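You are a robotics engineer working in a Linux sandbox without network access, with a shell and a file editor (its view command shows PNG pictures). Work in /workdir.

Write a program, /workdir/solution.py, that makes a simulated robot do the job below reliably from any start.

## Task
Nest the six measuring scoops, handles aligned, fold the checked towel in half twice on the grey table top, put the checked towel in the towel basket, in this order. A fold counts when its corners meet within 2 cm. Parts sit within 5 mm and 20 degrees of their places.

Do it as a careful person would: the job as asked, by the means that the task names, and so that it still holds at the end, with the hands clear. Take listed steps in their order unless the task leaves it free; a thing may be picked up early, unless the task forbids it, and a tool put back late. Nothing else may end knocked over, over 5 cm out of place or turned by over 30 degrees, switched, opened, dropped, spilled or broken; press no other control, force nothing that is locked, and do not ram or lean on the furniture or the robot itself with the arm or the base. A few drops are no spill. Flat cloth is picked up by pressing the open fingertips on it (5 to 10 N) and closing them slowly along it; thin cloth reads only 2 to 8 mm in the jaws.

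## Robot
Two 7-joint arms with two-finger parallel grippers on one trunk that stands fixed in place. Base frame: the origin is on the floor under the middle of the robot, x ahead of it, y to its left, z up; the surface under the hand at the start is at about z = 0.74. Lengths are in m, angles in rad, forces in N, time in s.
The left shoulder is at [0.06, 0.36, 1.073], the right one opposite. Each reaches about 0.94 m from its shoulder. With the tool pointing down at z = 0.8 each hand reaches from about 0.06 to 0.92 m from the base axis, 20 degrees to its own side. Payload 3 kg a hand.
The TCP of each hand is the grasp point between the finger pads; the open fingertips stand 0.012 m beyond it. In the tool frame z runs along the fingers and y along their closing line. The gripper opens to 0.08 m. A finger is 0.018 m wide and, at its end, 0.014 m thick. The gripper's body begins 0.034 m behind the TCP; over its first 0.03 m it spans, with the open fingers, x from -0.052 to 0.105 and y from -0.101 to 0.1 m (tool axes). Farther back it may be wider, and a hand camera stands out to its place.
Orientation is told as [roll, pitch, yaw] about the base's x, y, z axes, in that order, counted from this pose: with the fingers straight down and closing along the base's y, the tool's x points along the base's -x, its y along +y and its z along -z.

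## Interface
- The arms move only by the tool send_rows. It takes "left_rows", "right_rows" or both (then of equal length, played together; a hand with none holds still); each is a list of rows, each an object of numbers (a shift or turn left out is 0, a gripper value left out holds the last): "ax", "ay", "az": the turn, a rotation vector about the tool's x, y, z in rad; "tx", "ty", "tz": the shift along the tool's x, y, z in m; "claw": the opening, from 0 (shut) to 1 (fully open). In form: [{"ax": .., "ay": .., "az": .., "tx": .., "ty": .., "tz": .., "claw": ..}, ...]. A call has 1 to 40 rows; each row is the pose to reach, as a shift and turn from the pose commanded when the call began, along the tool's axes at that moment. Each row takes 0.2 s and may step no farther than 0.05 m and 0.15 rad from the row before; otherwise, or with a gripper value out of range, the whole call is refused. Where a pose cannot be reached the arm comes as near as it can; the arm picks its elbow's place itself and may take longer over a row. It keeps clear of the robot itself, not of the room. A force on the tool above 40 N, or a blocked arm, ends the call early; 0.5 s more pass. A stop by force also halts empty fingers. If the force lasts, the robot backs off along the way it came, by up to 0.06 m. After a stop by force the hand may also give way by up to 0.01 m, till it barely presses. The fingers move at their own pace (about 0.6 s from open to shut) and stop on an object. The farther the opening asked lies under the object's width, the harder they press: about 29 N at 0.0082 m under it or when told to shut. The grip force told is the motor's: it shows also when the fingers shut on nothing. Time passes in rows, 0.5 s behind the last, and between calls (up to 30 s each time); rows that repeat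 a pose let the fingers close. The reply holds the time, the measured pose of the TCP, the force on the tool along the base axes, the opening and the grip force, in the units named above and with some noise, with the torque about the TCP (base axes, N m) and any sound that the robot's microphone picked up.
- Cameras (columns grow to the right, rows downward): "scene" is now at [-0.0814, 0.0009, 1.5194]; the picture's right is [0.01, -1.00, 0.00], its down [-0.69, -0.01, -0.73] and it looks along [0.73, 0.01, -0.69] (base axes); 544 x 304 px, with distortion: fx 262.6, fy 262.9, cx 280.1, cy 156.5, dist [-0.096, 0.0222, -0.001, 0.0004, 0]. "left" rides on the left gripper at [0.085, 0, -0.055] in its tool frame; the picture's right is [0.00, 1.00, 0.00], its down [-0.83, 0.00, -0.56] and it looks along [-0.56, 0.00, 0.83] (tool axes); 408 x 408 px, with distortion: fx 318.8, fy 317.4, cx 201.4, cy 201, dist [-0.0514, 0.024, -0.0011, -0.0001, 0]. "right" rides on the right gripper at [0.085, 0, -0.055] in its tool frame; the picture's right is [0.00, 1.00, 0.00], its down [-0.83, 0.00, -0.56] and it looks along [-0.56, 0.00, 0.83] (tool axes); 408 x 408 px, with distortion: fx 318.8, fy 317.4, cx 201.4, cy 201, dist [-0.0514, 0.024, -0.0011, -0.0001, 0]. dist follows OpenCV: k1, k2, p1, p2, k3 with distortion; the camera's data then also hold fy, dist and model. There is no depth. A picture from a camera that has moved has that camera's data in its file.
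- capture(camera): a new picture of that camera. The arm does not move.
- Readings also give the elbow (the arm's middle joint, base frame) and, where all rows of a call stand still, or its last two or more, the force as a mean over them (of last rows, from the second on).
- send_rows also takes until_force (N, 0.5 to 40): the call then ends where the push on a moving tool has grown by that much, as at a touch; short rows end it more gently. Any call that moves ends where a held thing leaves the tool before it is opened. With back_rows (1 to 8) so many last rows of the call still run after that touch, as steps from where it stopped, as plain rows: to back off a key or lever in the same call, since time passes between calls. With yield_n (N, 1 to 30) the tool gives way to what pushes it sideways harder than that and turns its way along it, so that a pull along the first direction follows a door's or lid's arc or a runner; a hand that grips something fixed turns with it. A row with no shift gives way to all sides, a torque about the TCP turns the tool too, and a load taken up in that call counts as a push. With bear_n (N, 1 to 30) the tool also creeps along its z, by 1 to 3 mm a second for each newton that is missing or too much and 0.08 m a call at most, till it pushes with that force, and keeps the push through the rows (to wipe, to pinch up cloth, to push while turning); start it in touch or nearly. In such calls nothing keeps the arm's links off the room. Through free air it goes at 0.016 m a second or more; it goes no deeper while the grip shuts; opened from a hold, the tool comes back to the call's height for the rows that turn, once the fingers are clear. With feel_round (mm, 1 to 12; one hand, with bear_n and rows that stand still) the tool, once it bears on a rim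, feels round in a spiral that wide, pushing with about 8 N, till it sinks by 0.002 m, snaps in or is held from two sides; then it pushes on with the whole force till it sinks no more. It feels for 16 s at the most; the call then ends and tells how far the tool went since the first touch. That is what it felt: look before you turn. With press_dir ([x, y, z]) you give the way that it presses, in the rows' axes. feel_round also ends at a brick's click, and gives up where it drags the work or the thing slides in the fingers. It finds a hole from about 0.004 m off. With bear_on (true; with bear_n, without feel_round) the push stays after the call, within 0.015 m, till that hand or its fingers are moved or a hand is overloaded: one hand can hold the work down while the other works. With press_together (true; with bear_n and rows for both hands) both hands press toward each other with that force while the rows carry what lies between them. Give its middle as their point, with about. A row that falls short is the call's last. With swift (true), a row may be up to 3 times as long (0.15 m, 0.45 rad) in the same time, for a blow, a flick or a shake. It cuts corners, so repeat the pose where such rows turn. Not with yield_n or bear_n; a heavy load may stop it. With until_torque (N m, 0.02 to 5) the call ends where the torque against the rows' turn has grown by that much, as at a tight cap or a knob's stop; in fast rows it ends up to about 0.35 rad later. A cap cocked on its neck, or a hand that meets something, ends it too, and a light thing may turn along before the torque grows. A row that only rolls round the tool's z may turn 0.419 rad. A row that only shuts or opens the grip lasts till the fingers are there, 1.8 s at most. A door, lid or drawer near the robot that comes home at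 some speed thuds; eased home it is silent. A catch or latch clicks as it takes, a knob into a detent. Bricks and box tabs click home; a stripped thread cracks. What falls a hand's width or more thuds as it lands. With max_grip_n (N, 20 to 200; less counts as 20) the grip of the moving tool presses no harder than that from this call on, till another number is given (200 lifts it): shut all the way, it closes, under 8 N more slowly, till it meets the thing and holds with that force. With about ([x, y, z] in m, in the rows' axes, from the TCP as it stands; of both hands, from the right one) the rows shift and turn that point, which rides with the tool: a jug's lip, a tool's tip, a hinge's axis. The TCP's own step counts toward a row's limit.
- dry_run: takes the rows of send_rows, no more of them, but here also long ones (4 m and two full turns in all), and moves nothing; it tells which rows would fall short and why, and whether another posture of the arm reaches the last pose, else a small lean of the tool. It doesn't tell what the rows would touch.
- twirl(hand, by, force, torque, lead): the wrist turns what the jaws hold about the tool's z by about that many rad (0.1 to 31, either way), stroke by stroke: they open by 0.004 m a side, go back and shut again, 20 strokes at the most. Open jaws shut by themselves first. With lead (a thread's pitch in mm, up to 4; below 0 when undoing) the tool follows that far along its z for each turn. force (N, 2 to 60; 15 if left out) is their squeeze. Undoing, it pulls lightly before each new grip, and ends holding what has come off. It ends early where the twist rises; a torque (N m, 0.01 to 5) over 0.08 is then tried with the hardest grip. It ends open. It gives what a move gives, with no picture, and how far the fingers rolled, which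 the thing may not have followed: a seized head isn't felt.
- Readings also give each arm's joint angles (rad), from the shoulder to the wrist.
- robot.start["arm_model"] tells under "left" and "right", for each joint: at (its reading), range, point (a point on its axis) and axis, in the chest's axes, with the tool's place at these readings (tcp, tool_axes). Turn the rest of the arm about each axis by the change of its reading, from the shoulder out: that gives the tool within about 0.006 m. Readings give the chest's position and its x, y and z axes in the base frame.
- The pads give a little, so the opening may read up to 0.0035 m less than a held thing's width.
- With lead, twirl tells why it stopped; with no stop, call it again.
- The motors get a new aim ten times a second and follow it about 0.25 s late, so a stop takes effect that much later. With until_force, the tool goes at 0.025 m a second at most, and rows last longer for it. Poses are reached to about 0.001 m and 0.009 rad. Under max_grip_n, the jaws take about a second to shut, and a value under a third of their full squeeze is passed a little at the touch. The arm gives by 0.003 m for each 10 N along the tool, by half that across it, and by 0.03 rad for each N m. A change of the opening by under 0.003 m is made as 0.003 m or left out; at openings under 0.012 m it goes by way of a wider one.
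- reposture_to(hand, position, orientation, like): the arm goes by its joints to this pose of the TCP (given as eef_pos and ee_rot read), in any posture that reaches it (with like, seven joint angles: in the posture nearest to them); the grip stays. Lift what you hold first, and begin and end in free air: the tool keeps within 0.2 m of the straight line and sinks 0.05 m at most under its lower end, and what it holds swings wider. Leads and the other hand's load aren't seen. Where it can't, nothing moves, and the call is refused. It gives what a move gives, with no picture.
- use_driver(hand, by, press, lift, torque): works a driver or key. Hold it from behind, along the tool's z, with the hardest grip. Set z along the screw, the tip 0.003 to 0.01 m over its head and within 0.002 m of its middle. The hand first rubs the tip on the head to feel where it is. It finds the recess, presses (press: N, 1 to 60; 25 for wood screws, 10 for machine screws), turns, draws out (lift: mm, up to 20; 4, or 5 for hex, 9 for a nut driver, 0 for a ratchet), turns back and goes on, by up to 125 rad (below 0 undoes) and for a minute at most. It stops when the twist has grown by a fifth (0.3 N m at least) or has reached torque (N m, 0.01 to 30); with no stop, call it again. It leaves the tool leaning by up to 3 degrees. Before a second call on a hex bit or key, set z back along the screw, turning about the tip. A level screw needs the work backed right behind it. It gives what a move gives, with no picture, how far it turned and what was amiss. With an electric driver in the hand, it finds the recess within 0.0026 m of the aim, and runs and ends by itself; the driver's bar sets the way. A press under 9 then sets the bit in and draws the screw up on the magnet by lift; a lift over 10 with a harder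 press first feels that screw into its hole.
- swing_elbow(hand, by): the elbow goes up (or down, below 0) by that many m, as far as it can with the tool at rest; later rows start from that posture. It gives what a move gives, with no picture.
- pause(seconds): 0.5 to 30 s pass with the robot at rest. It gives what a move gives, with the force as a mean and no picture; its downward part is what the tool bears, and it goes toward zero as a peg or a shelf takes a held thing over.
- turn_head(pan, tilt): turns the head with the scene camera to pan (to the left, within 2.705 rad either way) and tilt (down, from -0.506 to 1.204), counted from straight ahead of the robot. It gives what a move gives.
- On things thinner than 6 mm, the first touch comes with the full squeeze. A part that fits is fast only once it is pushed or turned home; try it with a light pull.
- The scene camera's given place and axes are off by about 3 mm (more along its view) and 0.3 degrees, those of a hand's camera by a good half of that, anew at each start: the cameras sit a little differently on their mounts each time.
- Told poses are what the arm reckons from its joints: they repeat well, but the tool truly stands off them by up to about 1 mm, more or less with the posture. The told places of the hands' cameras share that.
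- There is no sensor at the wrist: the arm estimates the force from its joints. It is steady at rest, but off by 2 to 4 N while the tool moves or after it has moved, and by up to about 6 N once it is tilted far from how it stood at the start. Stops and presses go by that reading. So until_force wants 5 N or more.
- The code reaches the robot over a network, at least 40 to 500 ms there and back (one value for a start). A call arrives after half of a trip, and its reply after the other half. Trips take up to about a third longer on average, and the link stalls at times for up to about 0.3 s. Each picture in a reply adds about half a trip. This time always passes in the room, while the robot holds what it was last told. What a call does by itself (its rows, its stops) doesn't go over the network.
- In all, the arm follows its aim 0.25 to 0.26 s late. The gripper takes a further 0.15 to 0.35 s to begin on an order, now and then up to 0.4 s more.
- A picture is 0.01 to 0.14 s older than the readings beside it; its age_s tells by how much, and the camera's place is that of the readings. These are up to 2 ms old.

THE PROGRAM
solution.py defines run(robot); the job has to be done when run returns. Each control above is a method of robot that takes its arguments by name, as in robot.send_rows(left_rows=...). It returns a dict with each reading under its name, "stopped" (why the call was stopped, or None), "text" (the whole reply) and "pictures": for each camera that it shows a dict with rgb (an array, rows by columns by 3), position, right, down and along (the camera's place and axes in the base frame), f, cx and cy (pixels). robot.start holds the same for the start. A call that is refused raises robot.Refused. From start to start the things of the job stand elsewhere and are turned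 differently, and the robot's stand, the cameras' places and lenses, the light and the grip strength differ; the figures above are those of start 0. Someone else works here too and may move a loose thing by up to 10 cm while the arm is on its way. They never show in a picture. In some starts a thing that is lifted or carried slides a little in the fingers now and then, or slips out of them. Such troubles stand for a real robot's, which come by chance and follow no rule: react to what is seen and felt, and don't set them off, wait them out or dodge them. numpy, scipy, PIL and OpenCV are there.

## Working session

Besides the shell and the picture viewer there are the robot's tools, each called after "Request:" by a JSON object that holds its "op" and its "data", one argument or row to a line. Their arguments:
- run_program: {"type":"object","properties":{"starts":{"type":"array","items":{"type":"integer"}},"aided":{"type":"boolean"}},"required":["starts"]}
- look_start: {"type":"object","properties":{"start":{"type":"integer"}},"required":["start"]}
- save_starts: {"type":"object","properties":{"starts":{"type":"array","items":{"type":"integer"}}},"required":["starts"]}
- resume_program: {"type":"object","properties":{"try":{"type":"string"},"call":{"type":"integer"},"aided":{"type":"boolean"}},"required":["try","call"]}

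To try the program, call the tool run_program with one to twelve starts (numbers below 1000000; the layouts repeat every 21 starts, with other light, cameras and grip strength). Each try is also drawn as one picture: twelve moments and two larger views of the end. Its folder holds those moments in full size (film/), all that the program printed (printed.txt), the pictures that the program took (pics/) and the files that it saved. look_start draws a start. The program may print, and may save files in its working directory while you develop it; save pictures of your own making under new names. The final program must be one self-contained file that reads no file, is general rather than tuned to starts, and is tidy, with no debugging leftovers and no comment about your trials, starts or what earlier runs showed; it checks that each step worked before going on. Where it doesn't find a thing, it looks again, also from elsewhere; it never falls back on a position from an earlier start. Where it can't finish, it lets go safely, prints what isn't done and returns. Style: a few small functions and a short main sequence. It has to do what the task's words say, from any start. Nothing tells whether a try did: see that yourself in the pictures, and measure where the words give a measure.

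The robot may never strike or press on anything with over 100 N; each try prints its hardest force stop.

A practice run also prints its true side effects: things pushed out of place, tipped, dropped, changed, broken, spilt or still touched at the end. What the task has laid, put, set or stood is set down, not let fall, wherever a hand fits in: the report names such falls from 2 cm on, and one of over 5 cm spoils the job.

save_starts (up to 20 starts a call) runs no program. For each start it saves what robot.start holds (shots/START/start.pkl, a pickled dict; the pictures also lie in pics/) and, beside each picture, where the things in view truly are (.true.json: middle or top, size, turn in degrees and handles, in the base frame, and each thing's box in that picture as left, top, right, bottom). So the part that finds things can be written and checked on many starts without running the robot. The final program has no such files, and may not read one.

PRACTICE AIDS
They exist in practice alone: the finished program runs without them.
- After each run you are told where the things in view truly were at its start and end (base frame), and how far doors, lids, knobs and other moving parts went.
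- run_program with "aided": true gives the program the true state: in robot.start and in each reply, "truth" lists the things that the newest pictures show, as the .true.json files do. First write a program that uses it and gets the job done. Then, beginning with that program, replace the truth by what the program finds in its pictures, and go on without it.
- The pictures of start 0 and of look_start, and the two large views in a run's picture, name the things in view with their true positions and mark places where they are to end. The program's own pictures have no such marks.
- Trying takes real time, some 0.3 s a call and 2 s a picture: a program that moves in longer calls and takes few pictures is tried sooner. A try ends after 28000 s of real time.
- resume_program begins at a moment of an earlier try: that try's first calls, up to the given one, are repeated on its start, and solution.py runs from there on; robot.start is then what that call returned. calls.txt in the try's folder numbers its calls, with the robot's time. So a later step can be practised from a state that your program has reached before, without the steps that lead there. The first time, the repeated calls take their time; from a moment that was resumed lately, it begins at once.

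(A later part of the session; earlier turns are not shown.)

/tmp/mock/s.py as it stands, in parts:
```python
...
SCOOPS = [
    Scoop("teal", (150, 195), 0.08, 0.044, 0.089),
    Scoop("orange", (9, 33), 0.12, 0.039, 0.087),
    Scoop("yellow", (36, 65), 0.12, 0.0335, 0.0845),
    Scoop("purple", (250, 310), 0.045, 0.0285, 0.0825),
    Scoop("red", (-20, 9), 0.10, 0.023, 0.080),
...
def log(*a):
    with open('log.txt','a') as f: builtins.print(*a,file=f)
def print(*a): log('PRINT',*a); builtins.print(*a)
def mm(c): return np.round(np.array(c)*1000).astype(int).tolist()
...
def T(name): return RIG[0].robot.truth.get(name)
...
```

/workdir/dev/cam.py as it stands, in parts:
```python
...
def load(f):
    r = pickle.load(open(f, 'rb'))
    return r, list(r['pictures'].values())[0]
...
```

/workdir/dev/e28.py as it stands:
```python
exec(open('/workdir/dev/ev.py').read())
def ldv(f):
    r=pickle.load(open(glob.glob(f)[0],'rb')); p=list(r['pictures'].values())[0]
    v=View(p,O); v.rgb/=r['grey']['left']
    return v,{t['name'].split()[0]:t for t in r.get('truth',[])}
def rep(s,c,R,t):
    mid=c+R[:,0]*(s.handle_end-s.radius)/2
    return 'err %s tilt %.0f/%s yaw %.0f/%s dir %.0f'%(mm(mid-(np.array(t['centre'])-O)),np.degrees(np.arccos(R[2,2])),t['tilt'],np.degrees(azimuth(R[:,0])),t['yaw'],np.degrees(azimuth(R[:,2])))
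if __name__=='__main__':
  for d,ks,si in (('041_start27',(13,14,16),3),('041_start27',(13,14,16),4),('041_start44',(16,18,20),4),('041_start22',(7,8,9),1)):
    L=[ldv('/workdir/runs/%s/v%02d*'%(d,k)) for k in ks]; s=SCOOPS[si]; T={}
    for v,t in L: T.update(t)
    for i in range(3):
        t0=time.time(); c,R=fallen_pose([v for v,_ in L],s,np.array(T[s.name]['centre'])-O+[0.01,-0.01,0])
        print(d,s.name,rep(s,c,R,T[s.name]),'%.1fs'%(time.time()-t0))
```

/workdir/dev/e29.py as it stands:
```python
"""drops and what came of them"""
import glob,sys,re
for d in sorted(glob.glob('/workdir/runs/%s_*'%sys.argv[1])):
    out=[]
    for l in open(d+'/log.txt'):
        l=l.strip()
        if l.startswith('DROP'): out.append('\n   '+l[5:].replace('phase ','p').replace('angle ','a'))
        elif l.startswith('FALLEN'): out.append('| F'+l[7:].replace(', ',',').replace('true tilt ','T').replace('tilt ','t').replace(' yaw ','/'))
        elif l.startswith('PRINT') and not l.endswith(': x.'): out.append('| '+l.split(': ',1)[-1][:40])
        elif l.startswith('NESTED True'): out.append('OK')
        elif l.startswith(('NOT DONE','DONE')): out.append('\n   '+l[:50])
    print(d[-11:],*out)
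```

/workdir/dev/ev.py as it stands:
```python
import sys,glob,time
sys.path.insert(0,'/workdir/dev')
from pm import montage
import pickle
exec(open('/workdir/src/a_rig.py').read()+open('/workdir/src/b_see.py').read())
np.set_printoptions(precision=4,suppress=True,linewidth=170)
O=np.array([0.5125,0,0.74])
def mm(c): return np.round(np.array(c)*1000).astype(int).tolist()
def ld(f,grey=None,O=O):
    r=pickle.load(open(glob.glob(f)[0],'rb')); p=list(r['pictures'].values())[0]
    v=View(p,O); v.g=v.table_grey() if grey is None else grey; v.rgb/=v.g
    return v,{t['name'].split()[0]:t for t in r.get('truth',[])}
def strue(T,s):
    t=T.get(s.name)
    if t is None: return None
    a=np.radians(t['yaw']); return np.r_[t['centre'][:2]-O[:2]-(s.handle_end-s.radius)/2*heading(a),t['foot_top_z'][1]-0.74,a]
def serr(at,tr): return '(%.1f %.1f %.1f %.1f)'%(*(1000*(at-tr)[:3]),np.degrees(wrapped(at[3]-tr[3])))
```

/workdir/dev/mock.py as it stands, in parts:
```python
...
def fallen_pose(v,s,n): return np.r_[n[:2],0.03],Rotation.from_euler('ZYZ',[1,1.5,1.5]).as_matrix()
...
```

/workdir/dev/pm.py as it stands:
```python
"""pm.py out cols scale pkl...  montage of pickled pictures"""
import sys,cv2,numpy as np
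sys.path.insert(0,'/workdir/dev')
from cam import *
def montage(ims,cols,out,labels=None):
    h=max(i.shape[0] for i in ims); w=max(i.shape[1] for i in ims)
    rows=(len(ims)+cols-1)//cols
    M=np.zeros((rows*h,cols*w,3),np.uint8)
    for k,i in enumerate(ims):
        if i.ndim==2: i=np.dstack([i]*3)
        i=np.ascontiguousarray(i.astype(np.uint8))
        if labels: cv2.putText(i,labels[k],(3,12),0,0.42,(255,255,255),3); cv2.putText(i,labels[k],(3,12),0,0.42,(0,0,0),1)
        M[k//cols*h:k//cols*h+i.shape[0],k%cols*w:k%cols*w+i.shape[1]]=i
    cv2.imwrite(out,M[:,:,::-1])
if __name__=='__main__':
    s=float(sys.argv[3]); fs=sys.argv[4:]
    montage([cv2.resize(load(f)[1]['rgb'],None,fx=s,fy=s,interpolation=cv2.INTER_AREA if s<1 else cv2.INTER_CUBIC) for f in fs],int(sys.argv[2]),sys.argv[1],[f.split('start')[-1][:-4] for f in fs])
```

Request:
{"op": "run_program", "data": {
  "starts": [0,1,2,3,6,7,8,9],
  "aided": true
}}

```text
start 0: the program ran to its end; ended at 460 s after 274 calls; force stops 0; side effects: cups is still touched; picture: runs/043_start0/film.png
truly, at the start (base frame, m): orange measuring scoop middle [0.735, 0.281, 0.769], turned 90.0 degrees; yellow measuring scoop middle [0.835, 0.276, 0.769], turned 90.0 degrees; purple measuring scoop middle [0.785, 0.358, 0.769], turned -90.0 degrees; red measuring scoop middle [0.677, 0.362, 0.769], turned -90.0 degrees; blue measuring scoop middle [0.589, 0.373, 0.768], turned -90.0 degrees; checked towel middle [0.725, -0.074, 0.741], its own corners [[0.55, 0.135, 0.741], [0.577, -0.287, 0.741], [0.893, -0.277, 0.741], [0.866, 0.145, 0.742]], 100% lying open; grey table top top [0.78, -0.06, 0.74], turned -90.0 degrees; towel basket top [0.723, -0.44, 0.744], turned -90.0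 degrees; teal measuring scoop middle [0.625, 0.285, 0.769], turned 90.0 degrees; door lever middle [0.389, 0.622, 1.021], turned to -0.0 degrees (shut 0.0, open 40.0); draining tray middle [0.723, 0.315, 0.747], turned -90.0 degrees
truly, at the end (base frame, m): orange measuring scoop middle [0.62, 0.279, 0.773], turned 110.0 degrees; yellow measuring scoop middle [0.619, 0.282, 0.777], turned 110.0 degrees; purple measuring scoop middle [0.618, 0.284, 0.78], turned 110.0 degrees; red measuring scoop middle [0.618, 0.285, 0.784], turned 109.0 degrees; blue measuring scoop middle [0.632, 0.263, 0.849], turned 70.0 degrees; checked towel middle [0.72, -0.078, 0.741], its own corners [[0.539, 0.123, 0.741], [0.578, -0.292, 0.741], [0.894, -0.275, 0.741], [0.853, 0.146, 0.742]], 100% lying open; teal measuring scoop middle [0.62, 0.279, 0.769], turned 110.0 degrees; draining tray middle [0.723, 0.314, 0.747], turned -90.0 degrees; towel basket middle [0.723, -0.44, 0.76], turned -90.0 degrees
truly, parts that move: door lever turns from 0 (shut) to 40 (open) degrees: -0 at the start, -0 to -0 on the way, -0 at the end

start 1: the program ran to its end; ended at 263 s after 132 calls; force stops 0; side effects: none; picture: runs/043_start1/film.png
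truly, at the start (base frame, m): orange measuring scoop middle [0.735, 0.231, 0.769], turned 90.0 degrees; yellow measuring scoop middle [0.835, 0.226, 0.769], turned 90.0 degrees; purple measuring scoop middle [0.785, 0.308, 0.769], turned -90.0 degrees; red measuring scoop middle [0.677, 0.312, 0.769], turned -90.0 degrees; blue measuring scoop middle [0.589, 0.323, 0.768], turned -90.0 degrees; checked towel middle [0.723, -0.104, 0.741], its own corners [[0.556, 0.112, 0.741], [0.567, -0.311, 0.741], [0.883, -0.314, 0.741], [0.872, 0.11, 0.742]], 100% lying open; grey table top top [0.78, -0.11, 0.74], turned -90.0 degrees; towel basket top [0.723, -0.49, 0.744], turned -90.0 degrees; teal measuring scoop middle [0.625, 0.235, 0.769], turned 90.0 degrees; door lever middle [0.389, 0.572, 1.021], turned to -0.0 degrees (shut 0.0, open 40.0); draining tray middle [0.723, 0.265, 0.747], turned -90.0 degrees
truly, at the end (base frame, m): orange measuring scoop middle [0.626, 0.237, 0.773], turned 90.0 degrees; yellow measuring scoop middle [0.802, 0.123, 0.765], turned 114.0 degrees; purple measuring scoop middle [0.785, 0.308, 0.769], turned -90.0 degrees; red measuring scoop middle [0.677, 0.312, 0.769], turned -90.0 degrees; blue measuring scoop middle [0.589, 0.323, 0.768], turned -90.0 degrees; checked towel middle [0.723, -0.105, 0.741], its own corners [[0.559, 0.112, 0.741], [0.567, -0.311, 0.741], [0.883, -0.314, 0.741], [0.869, 0.107, 0.742]], 100% lying open; teal measuring scoop middle [0.625, 0.235, 0.769], turned 90.0 degrees; draining tray middle [0.723, 0.265, 0.747], turned -90.0 degrees; towel basket middle [0.723, -0.49, 0.76], turned -90.0 degrees
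truly, parts that move: door lever turns from 0 (shut) to 40 (open) degrees: -0 at the start, -0 to -0 on the way, -0 at the end
not done could not nest the yellow scoop

start 2: the program ran to its end; ended at 522 s after 279 calls; force stops 0; side effects: none; picture: runs/043_start2/film.png
truly, at the start (base frame, m): orange measuring scoop middle [0.735, 0.231, 0.769], turned 90.0 degrees; yellow measuring scoop middle [0.835, 0.226, 0.769], turned 90.0 degrees; purple measuring scoop middle [0.785, 0.308, 0.769], turned -90.0 degrees; red measuring scoop middle [0.677, 0.312, 0.769], turned -90.0 degrees; blue measuring scoop middle [0.589, 0.323, 0.768], turned -90.0 degrees; checked towel middle [0.782, -0.121, 0.741], its own corners [[0.616, 0.095, 0.741], [0.626, -0.328, 0.741], [0.942, -0.331, 0.741], [0.932, 0.092, 0.742]], 100% lying open; grey table top top [0.78, -0.11, 0.74], turned -90.0 degrees; towel basket top [0.723, -0.49, 0.744], turned -90.0 degrees; teal measuring scoop middle [0.625, 0.235, 0.769], turned 90.0 degrees; draining tray middle [0.723, 0.265, 0.747], turned -90.0 degrees; door lever middle [0.389, 0.572, 1.021], turned to -0.0 degrees (shut 0.0, open 40.0)
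truly, at the end (base frame, m): orange measuring scoop middle [0.624, 0.238, 0.773], turned 94.0 degrees; yellow measuring scoop middle [0.626, 0.239, 0.777], turned 90.0 degrees; purple measuring scoop middle [0.624, 0.241, 0.781], turned 90.0 degrees; red measuring scoop middle [0.624, 0.242, 0.784], turned 90.0 degrees; blue measuring scoop middle [0.626, 0.242, 0.788], turned 89.0 degrees; teal measuring scoop middle [0.627, 0.236, 0.769], turned 89.0 degrees; draining tray middle [0.723, 0.265, 0.747], turned -90.0 degrees; towel basket middle [0.723, -0.49, 0.76], turned -90.0 degrees
truly, parts that move: door lever turns from 0 (shut) to 40 (open) degrees: -0 at the start, -0 to -0 on the way, -0 at the end

start 3: the program ran to its end; ended at 532 s after 285 calls; force stops 0; side effects: none; picture: runs/043_start3/film.png
truly, at the start (base frame, m): orange measuring scoop middle [0.735, 0.281, 0.769], turned 90.0 degrees; yellow measuring scoop middle [0.835, 0.276, 0.769], turned 90.0 degrees; purple measuring scoop middle [0.785, 0.358, 0.769], turned -90.0 degrees; red measuring scoop middle [0.677, 0.362, 0.769], turned -90.0 degrees; blue measuring scoop middle [0.589, 0.373, 0.768], turned -90.0 degrees; checked towel middle [0.726, -0.04, 0.741], its own corners [[0.548, 0.167, 0.741], [0.581, -0.255, 0.741], [0.897, -0.241, 0.741], [0.864, 0.181, 0.742]], 100% lying open; grey table top top [0.78, -0.06, 0.74], turned -90.0 degrees; towel basket top [0.723, -0.44, 0.744], turned -90.0 degrees; teal measuring scoop middle [0.625, 0.285, 0.769], turned 90.0 degrees; door lever middle [0.389, 0.622, 1.021], turned to -0.0 degrees (shut 0.0, open 40.0); draining tray middle [0.723, 0.315, 0.747], turned -90.0 degrees
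truly, at the end (base frame, m): orange measuring scoop middle [0.625, 0.283, 0.773], turned 94.0 degrees; yellow measuring scoop middle [0.627, 0.285, 0.777], turned 89.0 degrees; purple measuring scoop middle [0.627, 0.287, 0.781], turned 86.0 degrees; red measuring scoop middle [0.629, 0.287, 0.784], turned 83.0 degrees; blue measuring scoop middle [0.625, 0.288, 0.788], turned 90.0 degrees; checked towel middle [0.705, -0.049, 0.741], its own corners [[0.512, 0.142, 0.741], [0.58, -0.276, 0.741], [0.893, -0.232, 0.741], [0.824, 0.181, 0.742]], 100% lying open; teal measuring scoop middle [0.626, 0.281, 0.769], turned 90.0 degrees; draining tray middle [0.723, 0.315, 0.747], turned -90.0 degrees; towel basket middle [0.723, -0.44, 0.76], turned -90.0 degrees
truly, parts that move: door lever turns from 0 (shut) to 40 (open) degrees: -0 at the start, -0 to -0 on the way, -0 at the end

start 6: the program ran to its end; ended at 464 s after 240 calls; force stops 0; side effects: none; picture: runs/043_start6/film.png
truly, at the start (base frame, m): orange measuring scoop middle [0.735, 0.331, 0.769], turned 90.0 degrees; yellow measuring scoop middle [0.835, 0.326, 0.769], turned 90.0 degrees; purple measuring scoop middle [0.785, 0.408, 0.769], turned -90.0 degrees; red measuring scoop middle [0.677, 0.412, 0.769], turned -90.0 degrees; blue measuring scoop middle [0.589, 0.423, 0.768], turned -90.0 degrees; checked towel middle [0.699, -0.012, 0.741], its own corners [[0.515, 0.189, 0.741], [0.561, -0.232, 0.741], [0.876, -0.207, 0.741], [0.83, 0.213, 0.742]], 100% lying open; grey table top top [0.78, -0.01, 0.74], turned -90.0 degrees; towel basket top [0.723, -0.39, 0.744], turned -90.0 degrees; door lever middle [0.389, 0.672, 1.021], turned to -0.0 degrees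 (shut 0.0, open 40.0); teal measuring scoop middle [0.625, 0.335, 0.769], turned 90.0 degrees; draining tray middle [0.723, 0.365, 0.747], turned -90.0 degrees; door middle [0.1, 0.672, 0.999], turned to 0.0 degrees (shut 0.0, open 100.0)
truly, at the end (base frame, m): orange measuring scoop middle [0.621, 0.335, 0.773], turned 99.0 degrees; yellow measuring scoop middle [0.621, 0.336, 0.777], turned 98.0 degrees; purple measuring scoop middle [0.62, 0.337, 0.781], turned 99.0 degrees; red measuring scoop middle [0.622, 0.338, 0.784], turned 94.0 degrees; blue measuring scoop middle [0.63, 0.341, 0.788], turned 80.0 degrees; checked towel middle [0.699, -0.012, 0.741], its own corners [[0.515, 0.189, 0.741], [0.561, -0.232, 0.741], [0.876, -0.207, 0.741], [0.83, 0.213, 0.742]], 100% lying open; teal measuring scoop middle [0.621, 0.333, 0.769], turned 98.0 degrees; draining tray middle [0.723, 0.365, 0.747], turned -90.0 degrees; towel basket middle [0.723, -0.39, 0.76], turned -90.0 degrees
truly, parts that move: door lever turns from 0 (shut) to 40 (open) degrees: -0 at the start, -0 to -0 on the way, -0 at the end; door turns from 0 (shut) to 100 (open) degrees: 0 at the start, 0 to 0 on the way, 0 at the end

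start 7: the program ran to its end; ended at 504 s after 276 calls; force stops 0; side effects: none; picture: runs/043_start7/film.png
truly, at the start (base frame, m): orange measuring scoop middle [0.735, 0.381, 0.769], turned 90.0 degrees; yellow measuring scoop middle [0.835, 0.377, 0.769], turned 90.0 degrees; purple measuring scoop middle [0.785, 0.458, 0.769], turned -90.0 degrees; red measuring scoop middle [0.677, 0.462, 0.769], turned -90.0 degrees; blue measuring scoop middle [0.589, 0.473, 0.768], turned -90.0 degrees; checked towel middle [0.706, 0.058, 0.741], its own corners [[0.524, 0.261, 0.741], [0.566, -0.16, 0.741], [0.881, -0.139, 0.741], [0.839, 0.282, 0.742]], 100% lying open; grey table top top [0.78, 0.04, 0.74], turned -90.0 degrees; towel basket top [0.723, -0.34, 0.744], turned -90.0 degrees; teal measuring scoop middle [0.625, 0.386, 0.769], turned 90.0 degrees; towel basket middle [0.723, -0.34, 0.76], turned -90.0 degrees; door lever middle [0.389, 0.722, 1.021], turned to -0.0 degrees (shut 0.0, open 40.0); draining tray middle [0.723, 0.415, 0.747], turned -90.0 degrees
truly, at the end (base frame, m): orange measuring scoop middle [0.624, 0.387, 0.773], turned 86.0 degrees; yellow measuring scoop middle [0.624, 0.39, 0.777], turned 90.0 degrees; purple measuring scoop middle [0.623, 0.393, 0.781], turned 89.0 degrees; red measuring scoop middle [0.628, 0.392, 0.784], turned 81.0 degrees; blue measuring scoop middle [0.623, 0.393, 0.788], turned 90.0 degrees; checked towel middle [0.706, 0.06, 0.741], its own corners [[0.525, 0.263, 0.741], [0.565, -0.157, 0.741], [0.88, -0.138, 0.741], [0.84, 0.283, 0.742]], 100% lying open; teal measuring scoop middle [0.624, 0.386, 0.769], turned 90.0 degrees; draining tray middle [0.723, 0.415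, 0.747], turned -90.0 degrees; towel basket middle [0.723, -0.34, 0.76], turned -90.0 degrees
truly, parts that move: door lever turns from 0 (shut) to 40 (open) degrees: -0 at the start, -0 to -0 on the way, -0 at the end

start 8: the program ran to its end; ended at 342 s after 199 calls; force stops 0; side effects: none; picture: runs/043_start8/film.png
truly, at the start (base frame, m): orange measuring scoop middle [0.735, 0.381, 0.769], turned 90.0 degrees; yellow measuring scoop middle [0.835, 0.377, 0.769], turned 90.0 degrees; purple measuring scoop middle [0.785, 0.458, 0.769], turned -90.0 degrees; red measuring scoop middle [0.677, 0.462, 0.769], turned -90.0 degrees; blue measuring scoop middle [0.589, 0.473, 0.768], turned -90.0 degrees; checked towel middle [0.767, 0.025, 0.741], its own corners [[0.6, 0.241, 0.741], [0.611, -0.182, 0.741], [0.927, -0.184, 0.741], [0.916, 0.239, 0.742]], 100% lying open; grey table top top [0.78, 0.04, 0.74], turned -90.0 degrees; towel basket top [0.723, -0.34, 0.744], turned -90.0 degrees; towel basket middle [0.723, -0.34, 0.76], turned -90.0 degrees; door lever middle [0.389, 0.722, 1.021], turned to -0.0 degrees (shut 0.0, open 40.0); teal measuring scoop middle [0.625, 0.386, 0.769], turned 90.0 degrees; draining tray middle [0.723, 0.415, 0.747], turned -90.0 degrees
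truly, at the end (base frame, m): orange measuring scoop middle [0.627, 0.389, 0.773], turned 90.0 degrees; yellow measuring scoop middle [0.629, 0.392, 0.777], turned 90.0 degrees; purple measuring scoop middle [0.69, 0.118, 0.766], turned -48.0 degrees; red measuring scoop middle [0.677, 0.462, 0.769], turned -90.0 degrees; blue measuring scoop middle [0.589, 0.473, 0.768], turned -90.0 degrees; checked towel middle [0.766, 0.029, 0.741], its own corners [[0.6, 0.245, 0.741], [0.609, -0.177, 0.741], [0.925, -0.182, 0.741], [0.917, 0.24, 0.742]], 100% lying open; grey table top top [0.78, 0.04, 0.74], turned -90.0 degrees; teal measuring scoop middle [0.625, 0.386, 0.769], turned 90.0 degrees; draining tray middle [0.723, 0.415, 0.747], turned -90.0 degrees; towel basket middle [0.723, -0.34, 0.76], turned -90.0 degrees
truly, parts that move: door lever turns from 0 (shut) to 40 (open) degrees: -0 at the start, -0 to -0 on the way, -0 at the end
not done could not nest the purple scoop

start 9: the program ran to its end; ended at 440 s after 248 calls; force stops 0; side effects: none; picture: runs/043_start9/film.png
truly, at the start (base frame, m): orange measuring scoop middle [0.735, 0.331, 0.769], turned 90.0 degrees; yellow measuring scoop middle [0.835, 0.326, 0.769], turned 90.0 degrees; purple measuring scoop middle [0.785, 0.408, 0.769], turned -90.0 degrees; red measuring scoop middle [0.677, 0.412, 0.769], turned -90.0 degrees; blue measuring scoop middle [0.589, 0.423, 0.768], turned -90.0 degrees; checked towel middle [0.691, 0.009, 0.741], its own corners [[0.515, 0.217, 0.741], [0.544, -0.205, 0.741], [0.86, -0.193, 0.741], [0.831, 0.229, 0.742]], 100% lying open; grey table top top [0.78, -0.01, 0.74], turned -90.0 degrees; towel basket top [0.723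, -0.39, 0.744], turned -90.0 degrees; door lever middle [0.389, 0.672, 1.021], turned to -0.0 degrees (shut 0.0, open 40.0); teal measuring scoop middle [0.625, 0.335, 0.769], turned 90.0 degrees; draining tray middle [0.723, 0.365, 0.747], turned -90.0 degrees; towel basket middle [0.723, -0.39, 0.76], turned -90.0 degrees
truly, at the end (base frame, m): orange measuring scoop middle [0.625, 0.337, 0.773], turned 91.0 degrees; yellow measuring scoop middle [0.623, 0.34, 0.777], turned 91.0 degrees; purple measuring scoop middle [0.623, 0.341, 0.781], turned 92.0 degrees; red measuring scoop middle [0.625, 0.341, 0.784], turned 90.0 degrees; blue measuring scoop middle [0.623, 0.343, 0.788], turned 89.0 degrees; checked towel middle [0.692, 0.008, 0.741], its own corners [[0.518, 0.217, 0.741], [0.544, -0.205, 0.741], [0.86, -0.193, 0.741], [0.83, 0.227, 0.742]], 100% lying open; teal measuring scoop middle [0.625, 0.335, 0.769], turned 90.0 degrees; draining tray middle [0.723, 0.365, 0.747], turned -90.0 degrees; towel basket middle [0.723, -0.39, 0.76], turned -90.0 degrees
truly, parts that move: door lever turns from 0 (shut) to 40 (open) degrees: -0 at the start, -0 to -0 on the way, -0 at the end
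```

```bash
cd /workdir; python3 dev/e29.py 043
```

```text
/043_start0 
   orange p1.07 a0.43 | F10 orange [215,221,35] t12/90 dir 91 err [0,1,-1] T11/90.0 call 37 OK | the fingers met something. | F19 yellow [297,237,29] t0/92 dir -178 err [0,1,0] T0/92.0 call 88 
   yellow p0.55 a0.13 | F25 yellow [294,248,30] t1/103 dir -102 err [-1,1,0] T1/103.0 call 112 OK 
   purple p0.18 a0.11 | F34 purple [225,336,30] t88/-36 dir -125 err [0,2,-1] T88/-36.0 call 155 OK 
   red p1.98 a0.23 OK 
   blue p1.69 a0.36 | F45 blue [252,311,21] t87/-17 dir 72 err [0,1,-1] T88/-17.0 call 224 OK 
   DONE nest_scoops call 273 t=458  w 0.03 0.0799
/043_start1 
   orange p0.27 a0.22 | F10 orange [221,194,26] t0/91 dir 99 err [-1,0,-4] T0/91.0 call 37 OK 
   yellow p0.53 a0.43 | F20 yellow [299,100,23] t4/114 dir 82 err [-1,0,-3] T3/114.0 call 83 | the left hand cannot reach its place. | F26 yellow [299,100,22] t3/115 dir 73 err [-1,0,-4] T3/114.0 call 102 | the left hand cannot reach its place. | F32 yellow [299,100,23] t3/115 dir 73 err [-1,0,-3] T3/114.0 call 121 | the left hand cannot reach its place. 
   NOT DONE could not nest the yellow scoop
/043_start2 
   orange p1.64 a0.27 | F10 orange [221,210,40] t88/75 dir -14 err [-1,-1,-2] T88/74.0 call 37 OK 
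   yellow p0.77 a0.09 | F19 yellow [312,193,28] t1/107 dir -33 err [0,0,-2] T2/107.0 call 91 OK 
   purple p1.46 a0.29 | F29 purple [290,308,28] t87/111 dir 22 err [-1,0,-3] T88/110.0 call 137 OK 
   red p0.69 a0.18 | F38 red [204,362,32] t41/39 dir 41 err [-1,0,-3] T40/40.0 call 191 OK 
   blue p0.34 a0.00 | F47 blue [120,361,22] t73/-21 dir 64 err [-1,0,-3] T73/-21.0 call 245 OK 
   DONE nest_scoops call 278 t=519  w 0.0201 0.08
/043_start3 
   orange p1.90 a0.03 OK 
   yellow p0.34 a0.26 | F12 yellow [327,255,29] t0/94 dir 44 err [1,0,0] T0/94.0 call 52 OK 
   purple p0.93 a0.26 | F21 purple [345,407,30] t87/82 dir -8 err [0,-1,-2] T88/82.0 call 95 OK 
   red p0.01 a0.39 | F30 red [226,387,26] t87/-89 dir 1 err [0,-1,-1] T88/-88.0 call 149 OK 
   blue p0.71 a0.21 | F39 blue [88,391,21] t89/166 dir 76 err [0,-2,0] T88/165.0 call 203 | the blue scoop is nowhere to be seen. | F54 blue [126,36,27] t35/110 dir 110 err [1,-1,-1] T35/110.0 call 251 OK 
   DONE nest_scoops call 284 t=529  w 0.0199 0.0801
/043_start6 
   orange p0.79 a0.35 | F10 orange [223,279,38] t11/89 dir 90 err [0,1,4] T9/89.0 call 37 OK 
   yellow p1.28 a0.34 | F19 yellow [270,296,33] t1/88 dir -88 err [1,1,4] T1/88.0 call 80 OK 
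   purple p1.18 a0.45 | F28 purple [326,460,34] t86/87 dir -2 err [1,-1,1] T88/87.0 call 123 OK 
   red p1.98 a0.24 OK 
   blue p0.10 a0.23 | F39 blue [77,421,35] t17/-52 dir 123 err [0,0,3] T18/-51.0 call 192 OK 
   DONE nest_scoops call 239 t=460  w 0.0298 0.08
/043_start7 
   orange p0.53 a0.24 | F10 orange [221,342,30] t1/91 dir 135 err [0,0,1] T0/91.0 call 37 OK 
   yellow p1.76 a0.00 | F19 yellow [209,351,38] t88/58 dir -31 err [-2,0,1] T88/58.0 call 80 OK 
   purple p1.03 a0.14 | F28 purple [318,504,31] t88/105 dir 15 err [-1,-1,0] T88/104.0 call 134 OK 
   red p1.88 a0.23 | F37 red [302,454,26] t89/107 dir -163 err [0,0,1] T88/108.0 call 188 OK 
   blue p0.45 a0.07 | F46 blue [78,484,23] t88/79 dir -11 err [-2,-1,1] T88/79.0 call 242 OK 
   DONE nest_scoops call 275 t=501  w 0.02 0.08
/043_start8 
   orange p0.91 a0.10 | F10 orange [224,348,29] t1/86 dir -180 err [1,-2,0] T0/86.0 call 37 OK 
   yellow p2.10 a0.38 OK 
   purple p0.66 a0.02 | F21 purple [304,409,28] t98/-39 dir 70 err [-17,-1,-22] T88/-20.0 call 95 | the fingers met something. | F27 purple [155,137,23] t179/-45 dir 1 err [0,-2,-3] T180/-44.0 call 127 | the purple scoop is nowhere to be seen. | F39 purple [160,114,26] t84/-84 dir 5 err [0,-1,-3] T87/-83.0 call 166 | it does not go in. 
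   NOT DONE could not nest the purple scoop
/043_start9 
   orange p0.59 a0.41 | F10 orange [227,218,36] t13/92 dir -91 err [2,2,4] T13/91.0 call 37 OK 
   yellow p1.26 a0.03 | F19 yellow [270,316,34] t2/88 dir -133 err [2,2,4] T1/88.0 call 91 OK | it is not in the jaws. | F28 purple [247,375,32] t0/-92 dir 133 err [1,2,3] T0/-92.0 call 132 
   purple p2.07 a0.24 OK 
   red p0.50 a0.35 | F36 red [226,456,29] t88/110 dir 21 err [1,2,3] T88/109.0 call 171 OK 
   blue p1.14 a0.41 | F45 blue [112,466,31] t0/90 dir -147 err [1,2,3] T0/90.0 call 225 OK 
   DONE nest_scoops call 247 t=437  w 0.0202 0.08
```

```bash
cd /workdir; grep NOTE runs/043_start1/log.txt | cut -c1-260 | head -3; awk '$1>=80 && $1<=88' runs/043_start1/arm.txt | cut -c1-140; echo; tail -12 runs/043_start0/log.txt | cut -c1-170; awk '$1>=258' runs/043_start0/arm.txt | cut -c1-140; echo; tail -9 runs/043_start6/log.txt | cut -c1-170; echo; tail -14 runs/043_start8/log.txt | cut -c1-170; python3 dev/pm.py /tmp/m1.png 4 0.75 runs/043_start8/v19*.pkl runs/043_start8/v20*.pkl runs/043_start8/v21*.pkl runs/043_start8/v41*.pkl runs/043_start0/v48*.pkl runs/043_start0/v49*.pkl runs/043_start0/v50*.pkl $(ls runs/043_start6/v*.pkl | tail -2 | head -1)
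```

```text
  NOTE 84 nest_scoops>add_scoop>find_pile left hand out of reach, approached as far as the arm can: row 12 (row 12: the arm is stretched; short by 0.007 m and 0.122 rad)
  NOTE 87 nest_scoops>add_scoop left hand out of reach, approached as far as the arm can: row 2 (row 2: the arm is stretched; short by 0.004 m and 0.07 rad)
  NOTE 103 nest_scoops>add_scoop>find_pile left hand out of reach, approached as far as the arm can: row 12 (row 12: the arm is stretched; short by 0.007 m and 0.122 rad)
81 153.1 nest_scoops>add_scoop>stand_up>find_fallen [0.799, 0.109, 0.93] [0.0, -0.0, -1.49] 0.0205 [-0.6, 0.2, -0.1] [0.36, 0.29, 1.19] [0.5
83 154.9 nest_scoops>add_scoop>stand_up>find_fallen>raise_elbow [0.799, 0.109, 0.93] [0.0, -0.0, -1.49] 0.0205 [-0.2, 0.3, 0.9] [0.36, 0.29,
84 167.4 nest_scoops>add_scoop>find_pile [0.81, 0.074, 0.875] [0.04, 0.01, -0.09] 0.0205 [0.1, -0.5, 0.8] [0.36, 0.24, 1.09] [0.513, -0.3, 1
85 168.7 nest_scoops>add_scoop>find_pile>raise_elbow [0.81, 0.074, 0.875] [0.04, 0.01, -0.09] 0.0205 [0.4, -0.9, 0.9] [0.36, 0.24, 1.09] [0.
87 170.7 nest_scoops>add_scoop [0.809, 0.072, 0.875] [0.05, 0.0, -0.02] 0.0205 [0.9, 0.3, -0.2] [0.36, 0.24, 1.06] [0.513, -0.3, 1.04] [0.0,
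88 172.2 nest_scoops>add_scoop [0.809, 0.072, 0.875] [0.05, 0.0, -0.02] 0.0143 [0.7, 0.2, -0.2] [0.36, 0.24, 1.06] [0.513, -0.3, 1.04] [0.0,

  NESTED True 5 [(0, 0, 4, -2), (0, 1, 8, 2), (-3, 2, 11, 2), (-3, -1, 15, 42), (-1, -1, 19, -1)]
    fit 49 find_nest teal [113, 264, 54] 121 q0.72 err [0, 1, 0] 31 tilt 0
  fan [1.95 1.06]
  NESTED fan 5 [(0, 0, 4, -2), (0, 1, 8, 2), (-3, 2, 11, 2), (-3, -1, 15, 42), (-1, -1, 19, -1)]
  STOP 260 nest_scoops>align_handles>lower stopped in row 8 (left hand): the force on the tool changed by as much as was asked; the c
    fit 50 find_nest teal [113, 263, 54] 126 q0.67 err [0, 1, 0] 35 tilt 0
  fan [1.92 1.07]
  NESTED fan 5 [(1, 1, 4, -2), (1, 0, 8, 1), (3, 0, 11, 2), (1, 0, 15, 42), (3, 1, 19, 0)]
    fit 51 find_nest teal [114, 259, 54] 95 q0.74 err [-1, 2, 0] -15 tilt 0
  fan [1.8 0.6]
  NESTED fan 5 [(1, -1, 4, 0), (0, 0, 7, 0), (0, 1, 11, 0), (0, 0, 15, -1), (-6, -23, 110, -40)]
DONE nest_scoops call 273 t=458  w 0.03 0.0799
258 437.1 nest_scoops>align_handles [0.625, 0.264, 0.89] [-0.01, 0.0, 1.58] 0.079 [1.1, 1.8, 0.6] [0.24, 0.32, 1.34] [0.513, -0.3, 1.04] [-0
259 439.0 nest_scoops>align_handles>lower [0.601, 0.323, 0.835] [0.0, 0.0, 1.95] 0.079 [1.0, 0.8, 0.8] [0.25, 0.32, 1.34] [0.513, -0.3, 1.04
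260 441.4 nest_scoops>align_handles>lower [0.602, 0.324, 0.808] [-0.01, -0.0, 1.96] 0.0792 [0.6, 2.1, 4.1] [0.27, 0.32, 1.32] [0.513, -0.3, 
261 442.5 nest_scoops>align_handles [0.601, 0.323, 0.856] [-0.0, -0.0, 1.95] 0.079 [-0.5, 1.6, 0.7] [0.24, 0.32, 1.34] [0.513, -0.3, 1.04] [
262 443.7 nest_scoops>align_handles>find_nest>find_pile [0.625, 0.264, 0.89] [0.0, -0.0, 1.96] 0.079 [0.4, 1.4, -0.1] [0.24, 0.31, 1.34] [0.
263 444.6 nest_scoops>align_handles>find_nest>find_pile>raise_elbow [0.625, 0.264, 0.89] [0.0, -0.0, 1.96] 0.079 [0.5, 0.9, -0.3] [0.24, 0.3
265 445.6 nest_scoops>align_handles [0.625, 0.264, 0.89] [0.0, -0.0, 1.96] 0.079 [0.5, 0.9, -0.3] [0.24, 0.31, 1.34] [0.513, -0.3, 1.04] [-0
266 447.6 nest_scoops>align_handles>lower [0.604, 0.323, 0.836] [-0.0, 0.0, 1.92] 0.079 [0.6, 1.3, 1.3] [0.25, 0.32, 1.33] [0.513, -0.3, 1.0
267 449.8 nest_scoops>align_handles>lower [0.604, 0.323, 0.799] [0.0, -0.0, 1.92] 0.079 [0.2, 2.1, 1.8] [0.27, 0.31, 1.32] [0.513, -0.3, 1.0
268 453.2 nest_scoops>align_handles [0.604, 0.323, 0.799] [0.01, -0.0, 1.92] 0.0179 [-0.1, 1.9, 1.4] [0.27, 0.31, 1.32] [0.513, -0.3, 1.04] 
269 454.4 nest_scoops>align_handles [0.604, 0.323, 0.799] [0.0, -0.0, 1.92] 0.03 [-0.1, 1.9, 1.4] [0.27, 0.31, 1.32] [0.513, -0.3, 1.04] [-0
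270 455.5 nest_scoops>align_handles [0.603, 0.323, 0.85] [0.0, 0.0, 1.92] 0.03 [-0.1, 0.7, -0.5] [0.24, 0.32, 1.34] [0.513, -0.3, 1.04] [-0.
271 456.7 nest_scoops>align_handles>find_nest>find_pile [0.626, 0.263, 0.889] [0.0, -0.0, 1.92] 0.03 [-0.8, 0.1, -0.3] [0.24, 0.3, 1.34] [0.
272 457.6 nest_scoops>align_handles>find_nest>find_pile>raise_elbow [0.626, 0.263, 0.889] [0.0, 0.0, 1.92] 0.03 [-0.9, -0.3, -0.3] [0.24, 0.
274 460.3 coda [0.626, 0.263, 0.889] [0.0, 0.0, 1.92] 0.03 [-0.9, -0.4, -0.2] [0.24, 0.3, 1.34] [0.513, -0.3, 1.04] [-0.0, 0.0, -3.14] 0.079

    fit 44 is_nested blue [113, 311, 76] 89 q0.91 err [0, 0, 3] -1 tilt 0
  NESTED True 5 [(1, 1, 4, -2), (0, 0, 8, 1), (0, 1, 11, 0), (0, 1, 15, 22), (0, -1, 19, 0)]
    fit 45 find_nest teal [113, 313, 56] 109 q0.71 err [0, 0, 2] 19 tilt 0
  fan [1.73 0.69]
  NESTED fan 5 [(1, 1, 4, -2), (0, 0, 8, 1), (0, 1, 11, 0), (0, 1, 15, 22), (0, -1, 19, 0)]
    fit 46 find_nest teal [111, 311, 58] 98 q0.69 err [0, 0, 4] -0 tilt 0
  fan [1.56 0.6 ]
  NESTED fan 5 [(1, 1, 4, 1), (0, 0, 8, 0), (0, 0, 11, 1), (0, -1, 15, -4), (1, 1, 19, -18)]
DONE nest_scoops call 239 t=460  w 0.0298 0.08

    fit 33 is_nested purple [113, 361, 65] 90 q0.00 err [-46, 245, 2] 173 tilt 87
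  NESTED False 3 [(2, 2, 4, 0), (4, 3, 8, 1), (47, -248, 9, -173)]
  FALLEN 39 purple [160, 114, 26] tilt 84 yaw -84 dir 5 err [0, -1, -3] true tilt 87 yaw -83.0 call 166
  STOP 172 nest_scoops>add_scoop>stand_up>lower stopped in row 21 (left hand): the force on the tool changed by as much as was asked; the 
    fit 40 add_scoop purple [159, 137, 49] -45 q0.89 err [1, -1, -1] -0 tilt 0
    fit 41 insert teal [113, 362, 52] 93 q0.81 err [0, -1, -2] 3 tilt 0
    fit 41 insert purple [114, 362, 119] 86 q0.76 err [0, 1, -3] -1 tilt 1
  STOP 190 nest_scoops>add_scoop>insert>insert>lower stopped in row 5 (left hand): the force on the tool changed by as much as was asked; the c
  STOP 192 nest_scoops>add_scoop>lower stopped in row 17 (left hand): the force on the tool changed by as much as was asked; the 
PRINT Trying to nest the purple scoop: it does not go in.
    fit 42 find_nest teal [113, 360, 51] 90 q0.72 err [0, -3, -3] 0 tilt 0
    fit 42 is_nested purple [113, 360, 65] 90 q0.00 err [-46, 222, 15] 138 tilt 0
  NESTED False 3 [(2, 2, 4, 0), (4, 3, 8, 0), (47, -225, -4, -138)]
NOT DONE could not nest the purple scoop
```

View /tmp/m1.png

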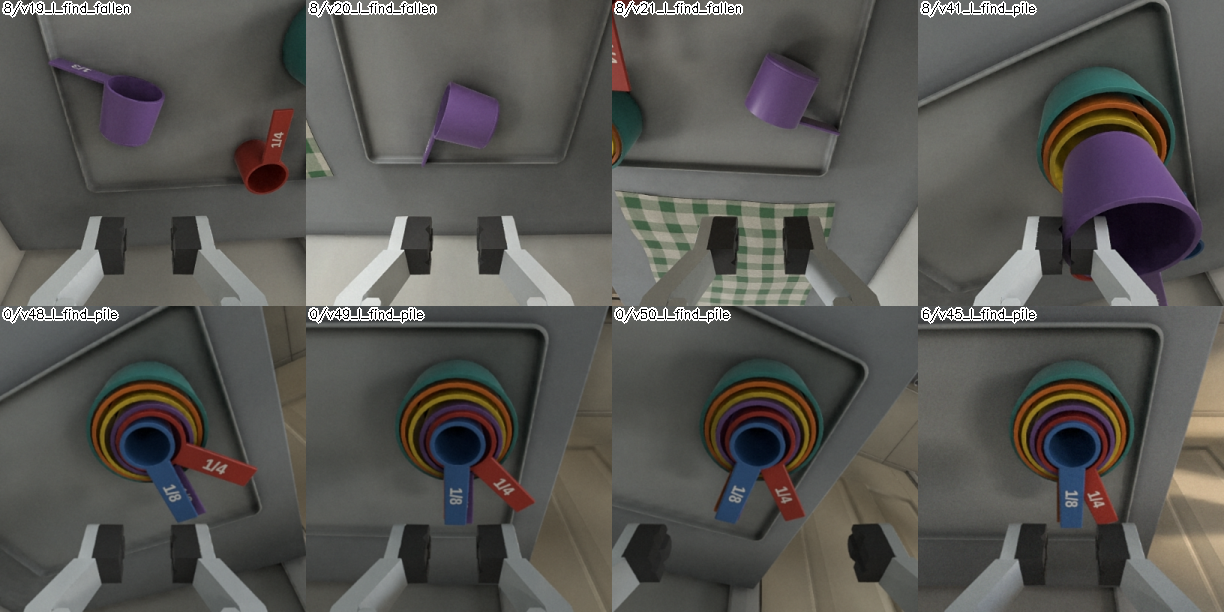

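```bash
cd /workdir; for d in runs/043_*; do grep "stand_up>lower" $d/arm.txt | python3 -c "
import sys,re,numpy as np
for l in sys.stdin:
    v=re.findall(r'\[(.*?)\]',l); p=eval(v[0]); r=eval(v[1]); w=float(l.split(']')[2].split()[0]); f=eval(v[2])
    if p[2]<0.81 and abs(r[0])+abs(r[1])>0.15: print('z%.0f lean%.2f w%.0f'%(1000*(p[2]-0.74),np.arccos(np.cos(r[0])*np.cos(r[1])),w*1000),f,end='; ')
print()"; done
cat > dev/e30.py <<'E'
exec(open('/workdir/dev/e28.py').read().split("if __name__")[0])
import re
cases=[]
for run in sys.argv[2:]:
  for d in sorted(glob.glob('/workdir/runs/%s_*'%run)):
    for l in open(d+'/log.txt'):
        m=re.match(r'\s+FALLEN (\d+) (\w+)',l)
        if m: cases.append((d,int(m.group(1)),[s for s in SCOOPS if s.name==m.group(2)][0]))
def one(c):
    d,n,s=c; L=[ldv(d+'/v%02d*'%k) for k in (n-2,n-1,n)]; T={}
    for v,t in L: T.update(t)
    t=T[s.name]; near=np.mean([np.array(r['pictures']['left']['position']) for r in [pickle.load(open(glob.glob(d+'/v%02d*'%k)[0],'rb')) for k in (n-2,n)]],0)-O
    out=[]
    for i in range(int(sys.argv[1])):
        t0=time.time(); c,R=fallen_pose([v for v,_ in L],s,near+[0.006,0,0]); dt=time.time()-t0
        e=c+R[:,0]*(s.handle_end-s.radius)/2-(np.array(t['centre'])-O)
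        out.append('%.0f/%.0f'%(1000*np.linalg.norm(e),np.degrees(np.arccos(R[2,2]))-t['tilt']))
    return '%s %d %s T%d near%s %s %.0fs'%(d[-10:],n,s.name,t['tilt'],mm((near-c)[:2]),' '.join(out),dt)
from multiprocessing import Pool
with Pool(2) as p:
    for r in p.imap(one,cases): print(r,flush=True)
E
OMP_NUM_THREADS=1 timeout 560 python3 dev/e30.py 2 043 | awk '{print}' | paste - - | cut -c1-170
```

```text
z35 lean0.20 w76 (-0.3, 0.9, 2.1); z36 lean1.20 w54 (-0.5, 0.8, 4.3); z33 lean1.20 w34 (-0.9, 1.2, 5.2); 

z39 lean1.20 w75 (3.6, 0.4, 1.8); z34 lean1.20 w54 (3.6, 0.6, 0.5); z29 lean0.71 w44 (3.1, 0.6, 2.6); z33 lean1.19 w34 (3.7, 0.1, 2.6); 
z36 lean1.20 w54 (-2.3, 2.4, -1.1); z35 lean1.20 w44 (-2.6, 2.2, -0.8); z33 lean1.20 w33 (-2.2, 1.2, -2.8); z30 lean0.60 w34 (-2.7, 1.3, 1.0); 
z38 lean1.20 w54 (0.9, 1.4, 1.3); z36 lean0.30 w35 (0.7, 1.3, 1.9); 
z38 lean1.20 w64 (-0.5, -1.3, -0.6); z35 lean1.20 w54 (0.3, -1.8, -0.5); z35 lean1.20 w43 (-0.3, -0.7, -0.9); z33 lean1.20 w33 (1.0, -1.2, -1.9); 
z36 lean1.20 w53 (4.1, 0.4, -3.1); z36 lean1.20 w54 (1.8, -0.2, -2.7); z34 lean1.20 w53 (3.1, 0.3, -0.9); 
z38 lean0.22 w76 (-0.4, 0.7, 1.9); z37 lean1.20 w44 (-1.7, 1.5, 1.8); 
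043_start0 10 orange T11 near[-8, 6] 0/-1 1/-0 6s	043_start0 19 yellow T0 near[-11, 4] 1/3 1/3 5s
043_start0 25 yellow T1 near[-12, 1] 1/2 2/3 5s	043_start0 34 purple T88 near[-21, -2] 1/-1 1/-0 5s
043_start0 45 blue T88 near[-30, 3] 0/0 1/-2 5s	043_start1 10 orange T0 near[-15, 5] 4/0 4/0 6s
043_start1 20 yellow T3 near[-20, 11] 5/-1 4/-1 6s	043_start1 26 yellow T3 near[-26, 15] 4/0 4/-1 6s
043_start1 32 yellow T3 near[-31, 18] 5/0 4/-0 6s	043_start2 10 orange T88 near[-7, 0] 2/-1 2/-1 4s
043_start2 19 yellow T2 near[-22, 5] 1/-0 1/-0 6s	043_start2 29 purple T88 near[-19, 4] 2/-2 2/-1 5s
043_start2 38 red T40 near[-14, 1] 2/2 2/2 4s	043_start2 47 blue T73 near[-18, -3] 1/1 1/1 5s
043_start3 12 yellow T0 near[-15, 1] 1/2 0/0 6s	043_start3 21 purple T88 near[-26, -7] 2/-2 3/-2 4s
043_start3 30 red T88 near[-16, -8] 1/-1 1/-1 5s	043_start3 39 blue T88 near[-15, -4] 2/1 2/2 6s
043_start3 54 blue T35 near[-15, 10] 2/-1 1/-1 5s	043_start6 10 orange T9 near[-2, 2] 2/6 2/5 5s
043_start6 19 yellow T1 near[-4, -2] 2/2 2/3 6s	043_start6 28 purple T88 near[-15, -8] 4/1 6/1 5s
043_start6 39 blue T18 near[-7, -2] 6/-4 6/-3 7s	043_start7 10 orange T0 near[-8, 0] 2/4 2/4 6s
043_start7 19 yellow T88 near[-13, -4] 2/-1 2/-0 5s	043_start7 28 purple T88 near[-19, -7] 4/0 3/-0 5s
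043_start7 37 red T88 near[-46, -15] 4/-0 3/0 5s	043_start7 46 blue T88 near[-13, -18] 3/-1 3/0 5s
043_start8 10 orange T0 near[-8, -1] 2/1 3/3 6s	043_start8 21 purple T88 near[-26, -9] 26/9 2/-1 4s
043_start8 27 purple T180 near[-27, 17] 3/-2 3/-1 6s	043_start8 39 purple T87 near[-13, 2] 3/-3 3/-3 6s
043_start9 10 orange T13 near[-7, -3] 3/1 3/2 5s	043_start9 19 yellow T1 near[-4, 0] 3/-0 3/0 7s
043_start9 28 purple T0 near[-7, -3] 3/1 2/0 7s	043_start9 36 red T88 near[-6, -5] 5/3 6/3 5s
043_start9 45 blue T0 near[-5, -1] 4/3 4/1 8s	
```

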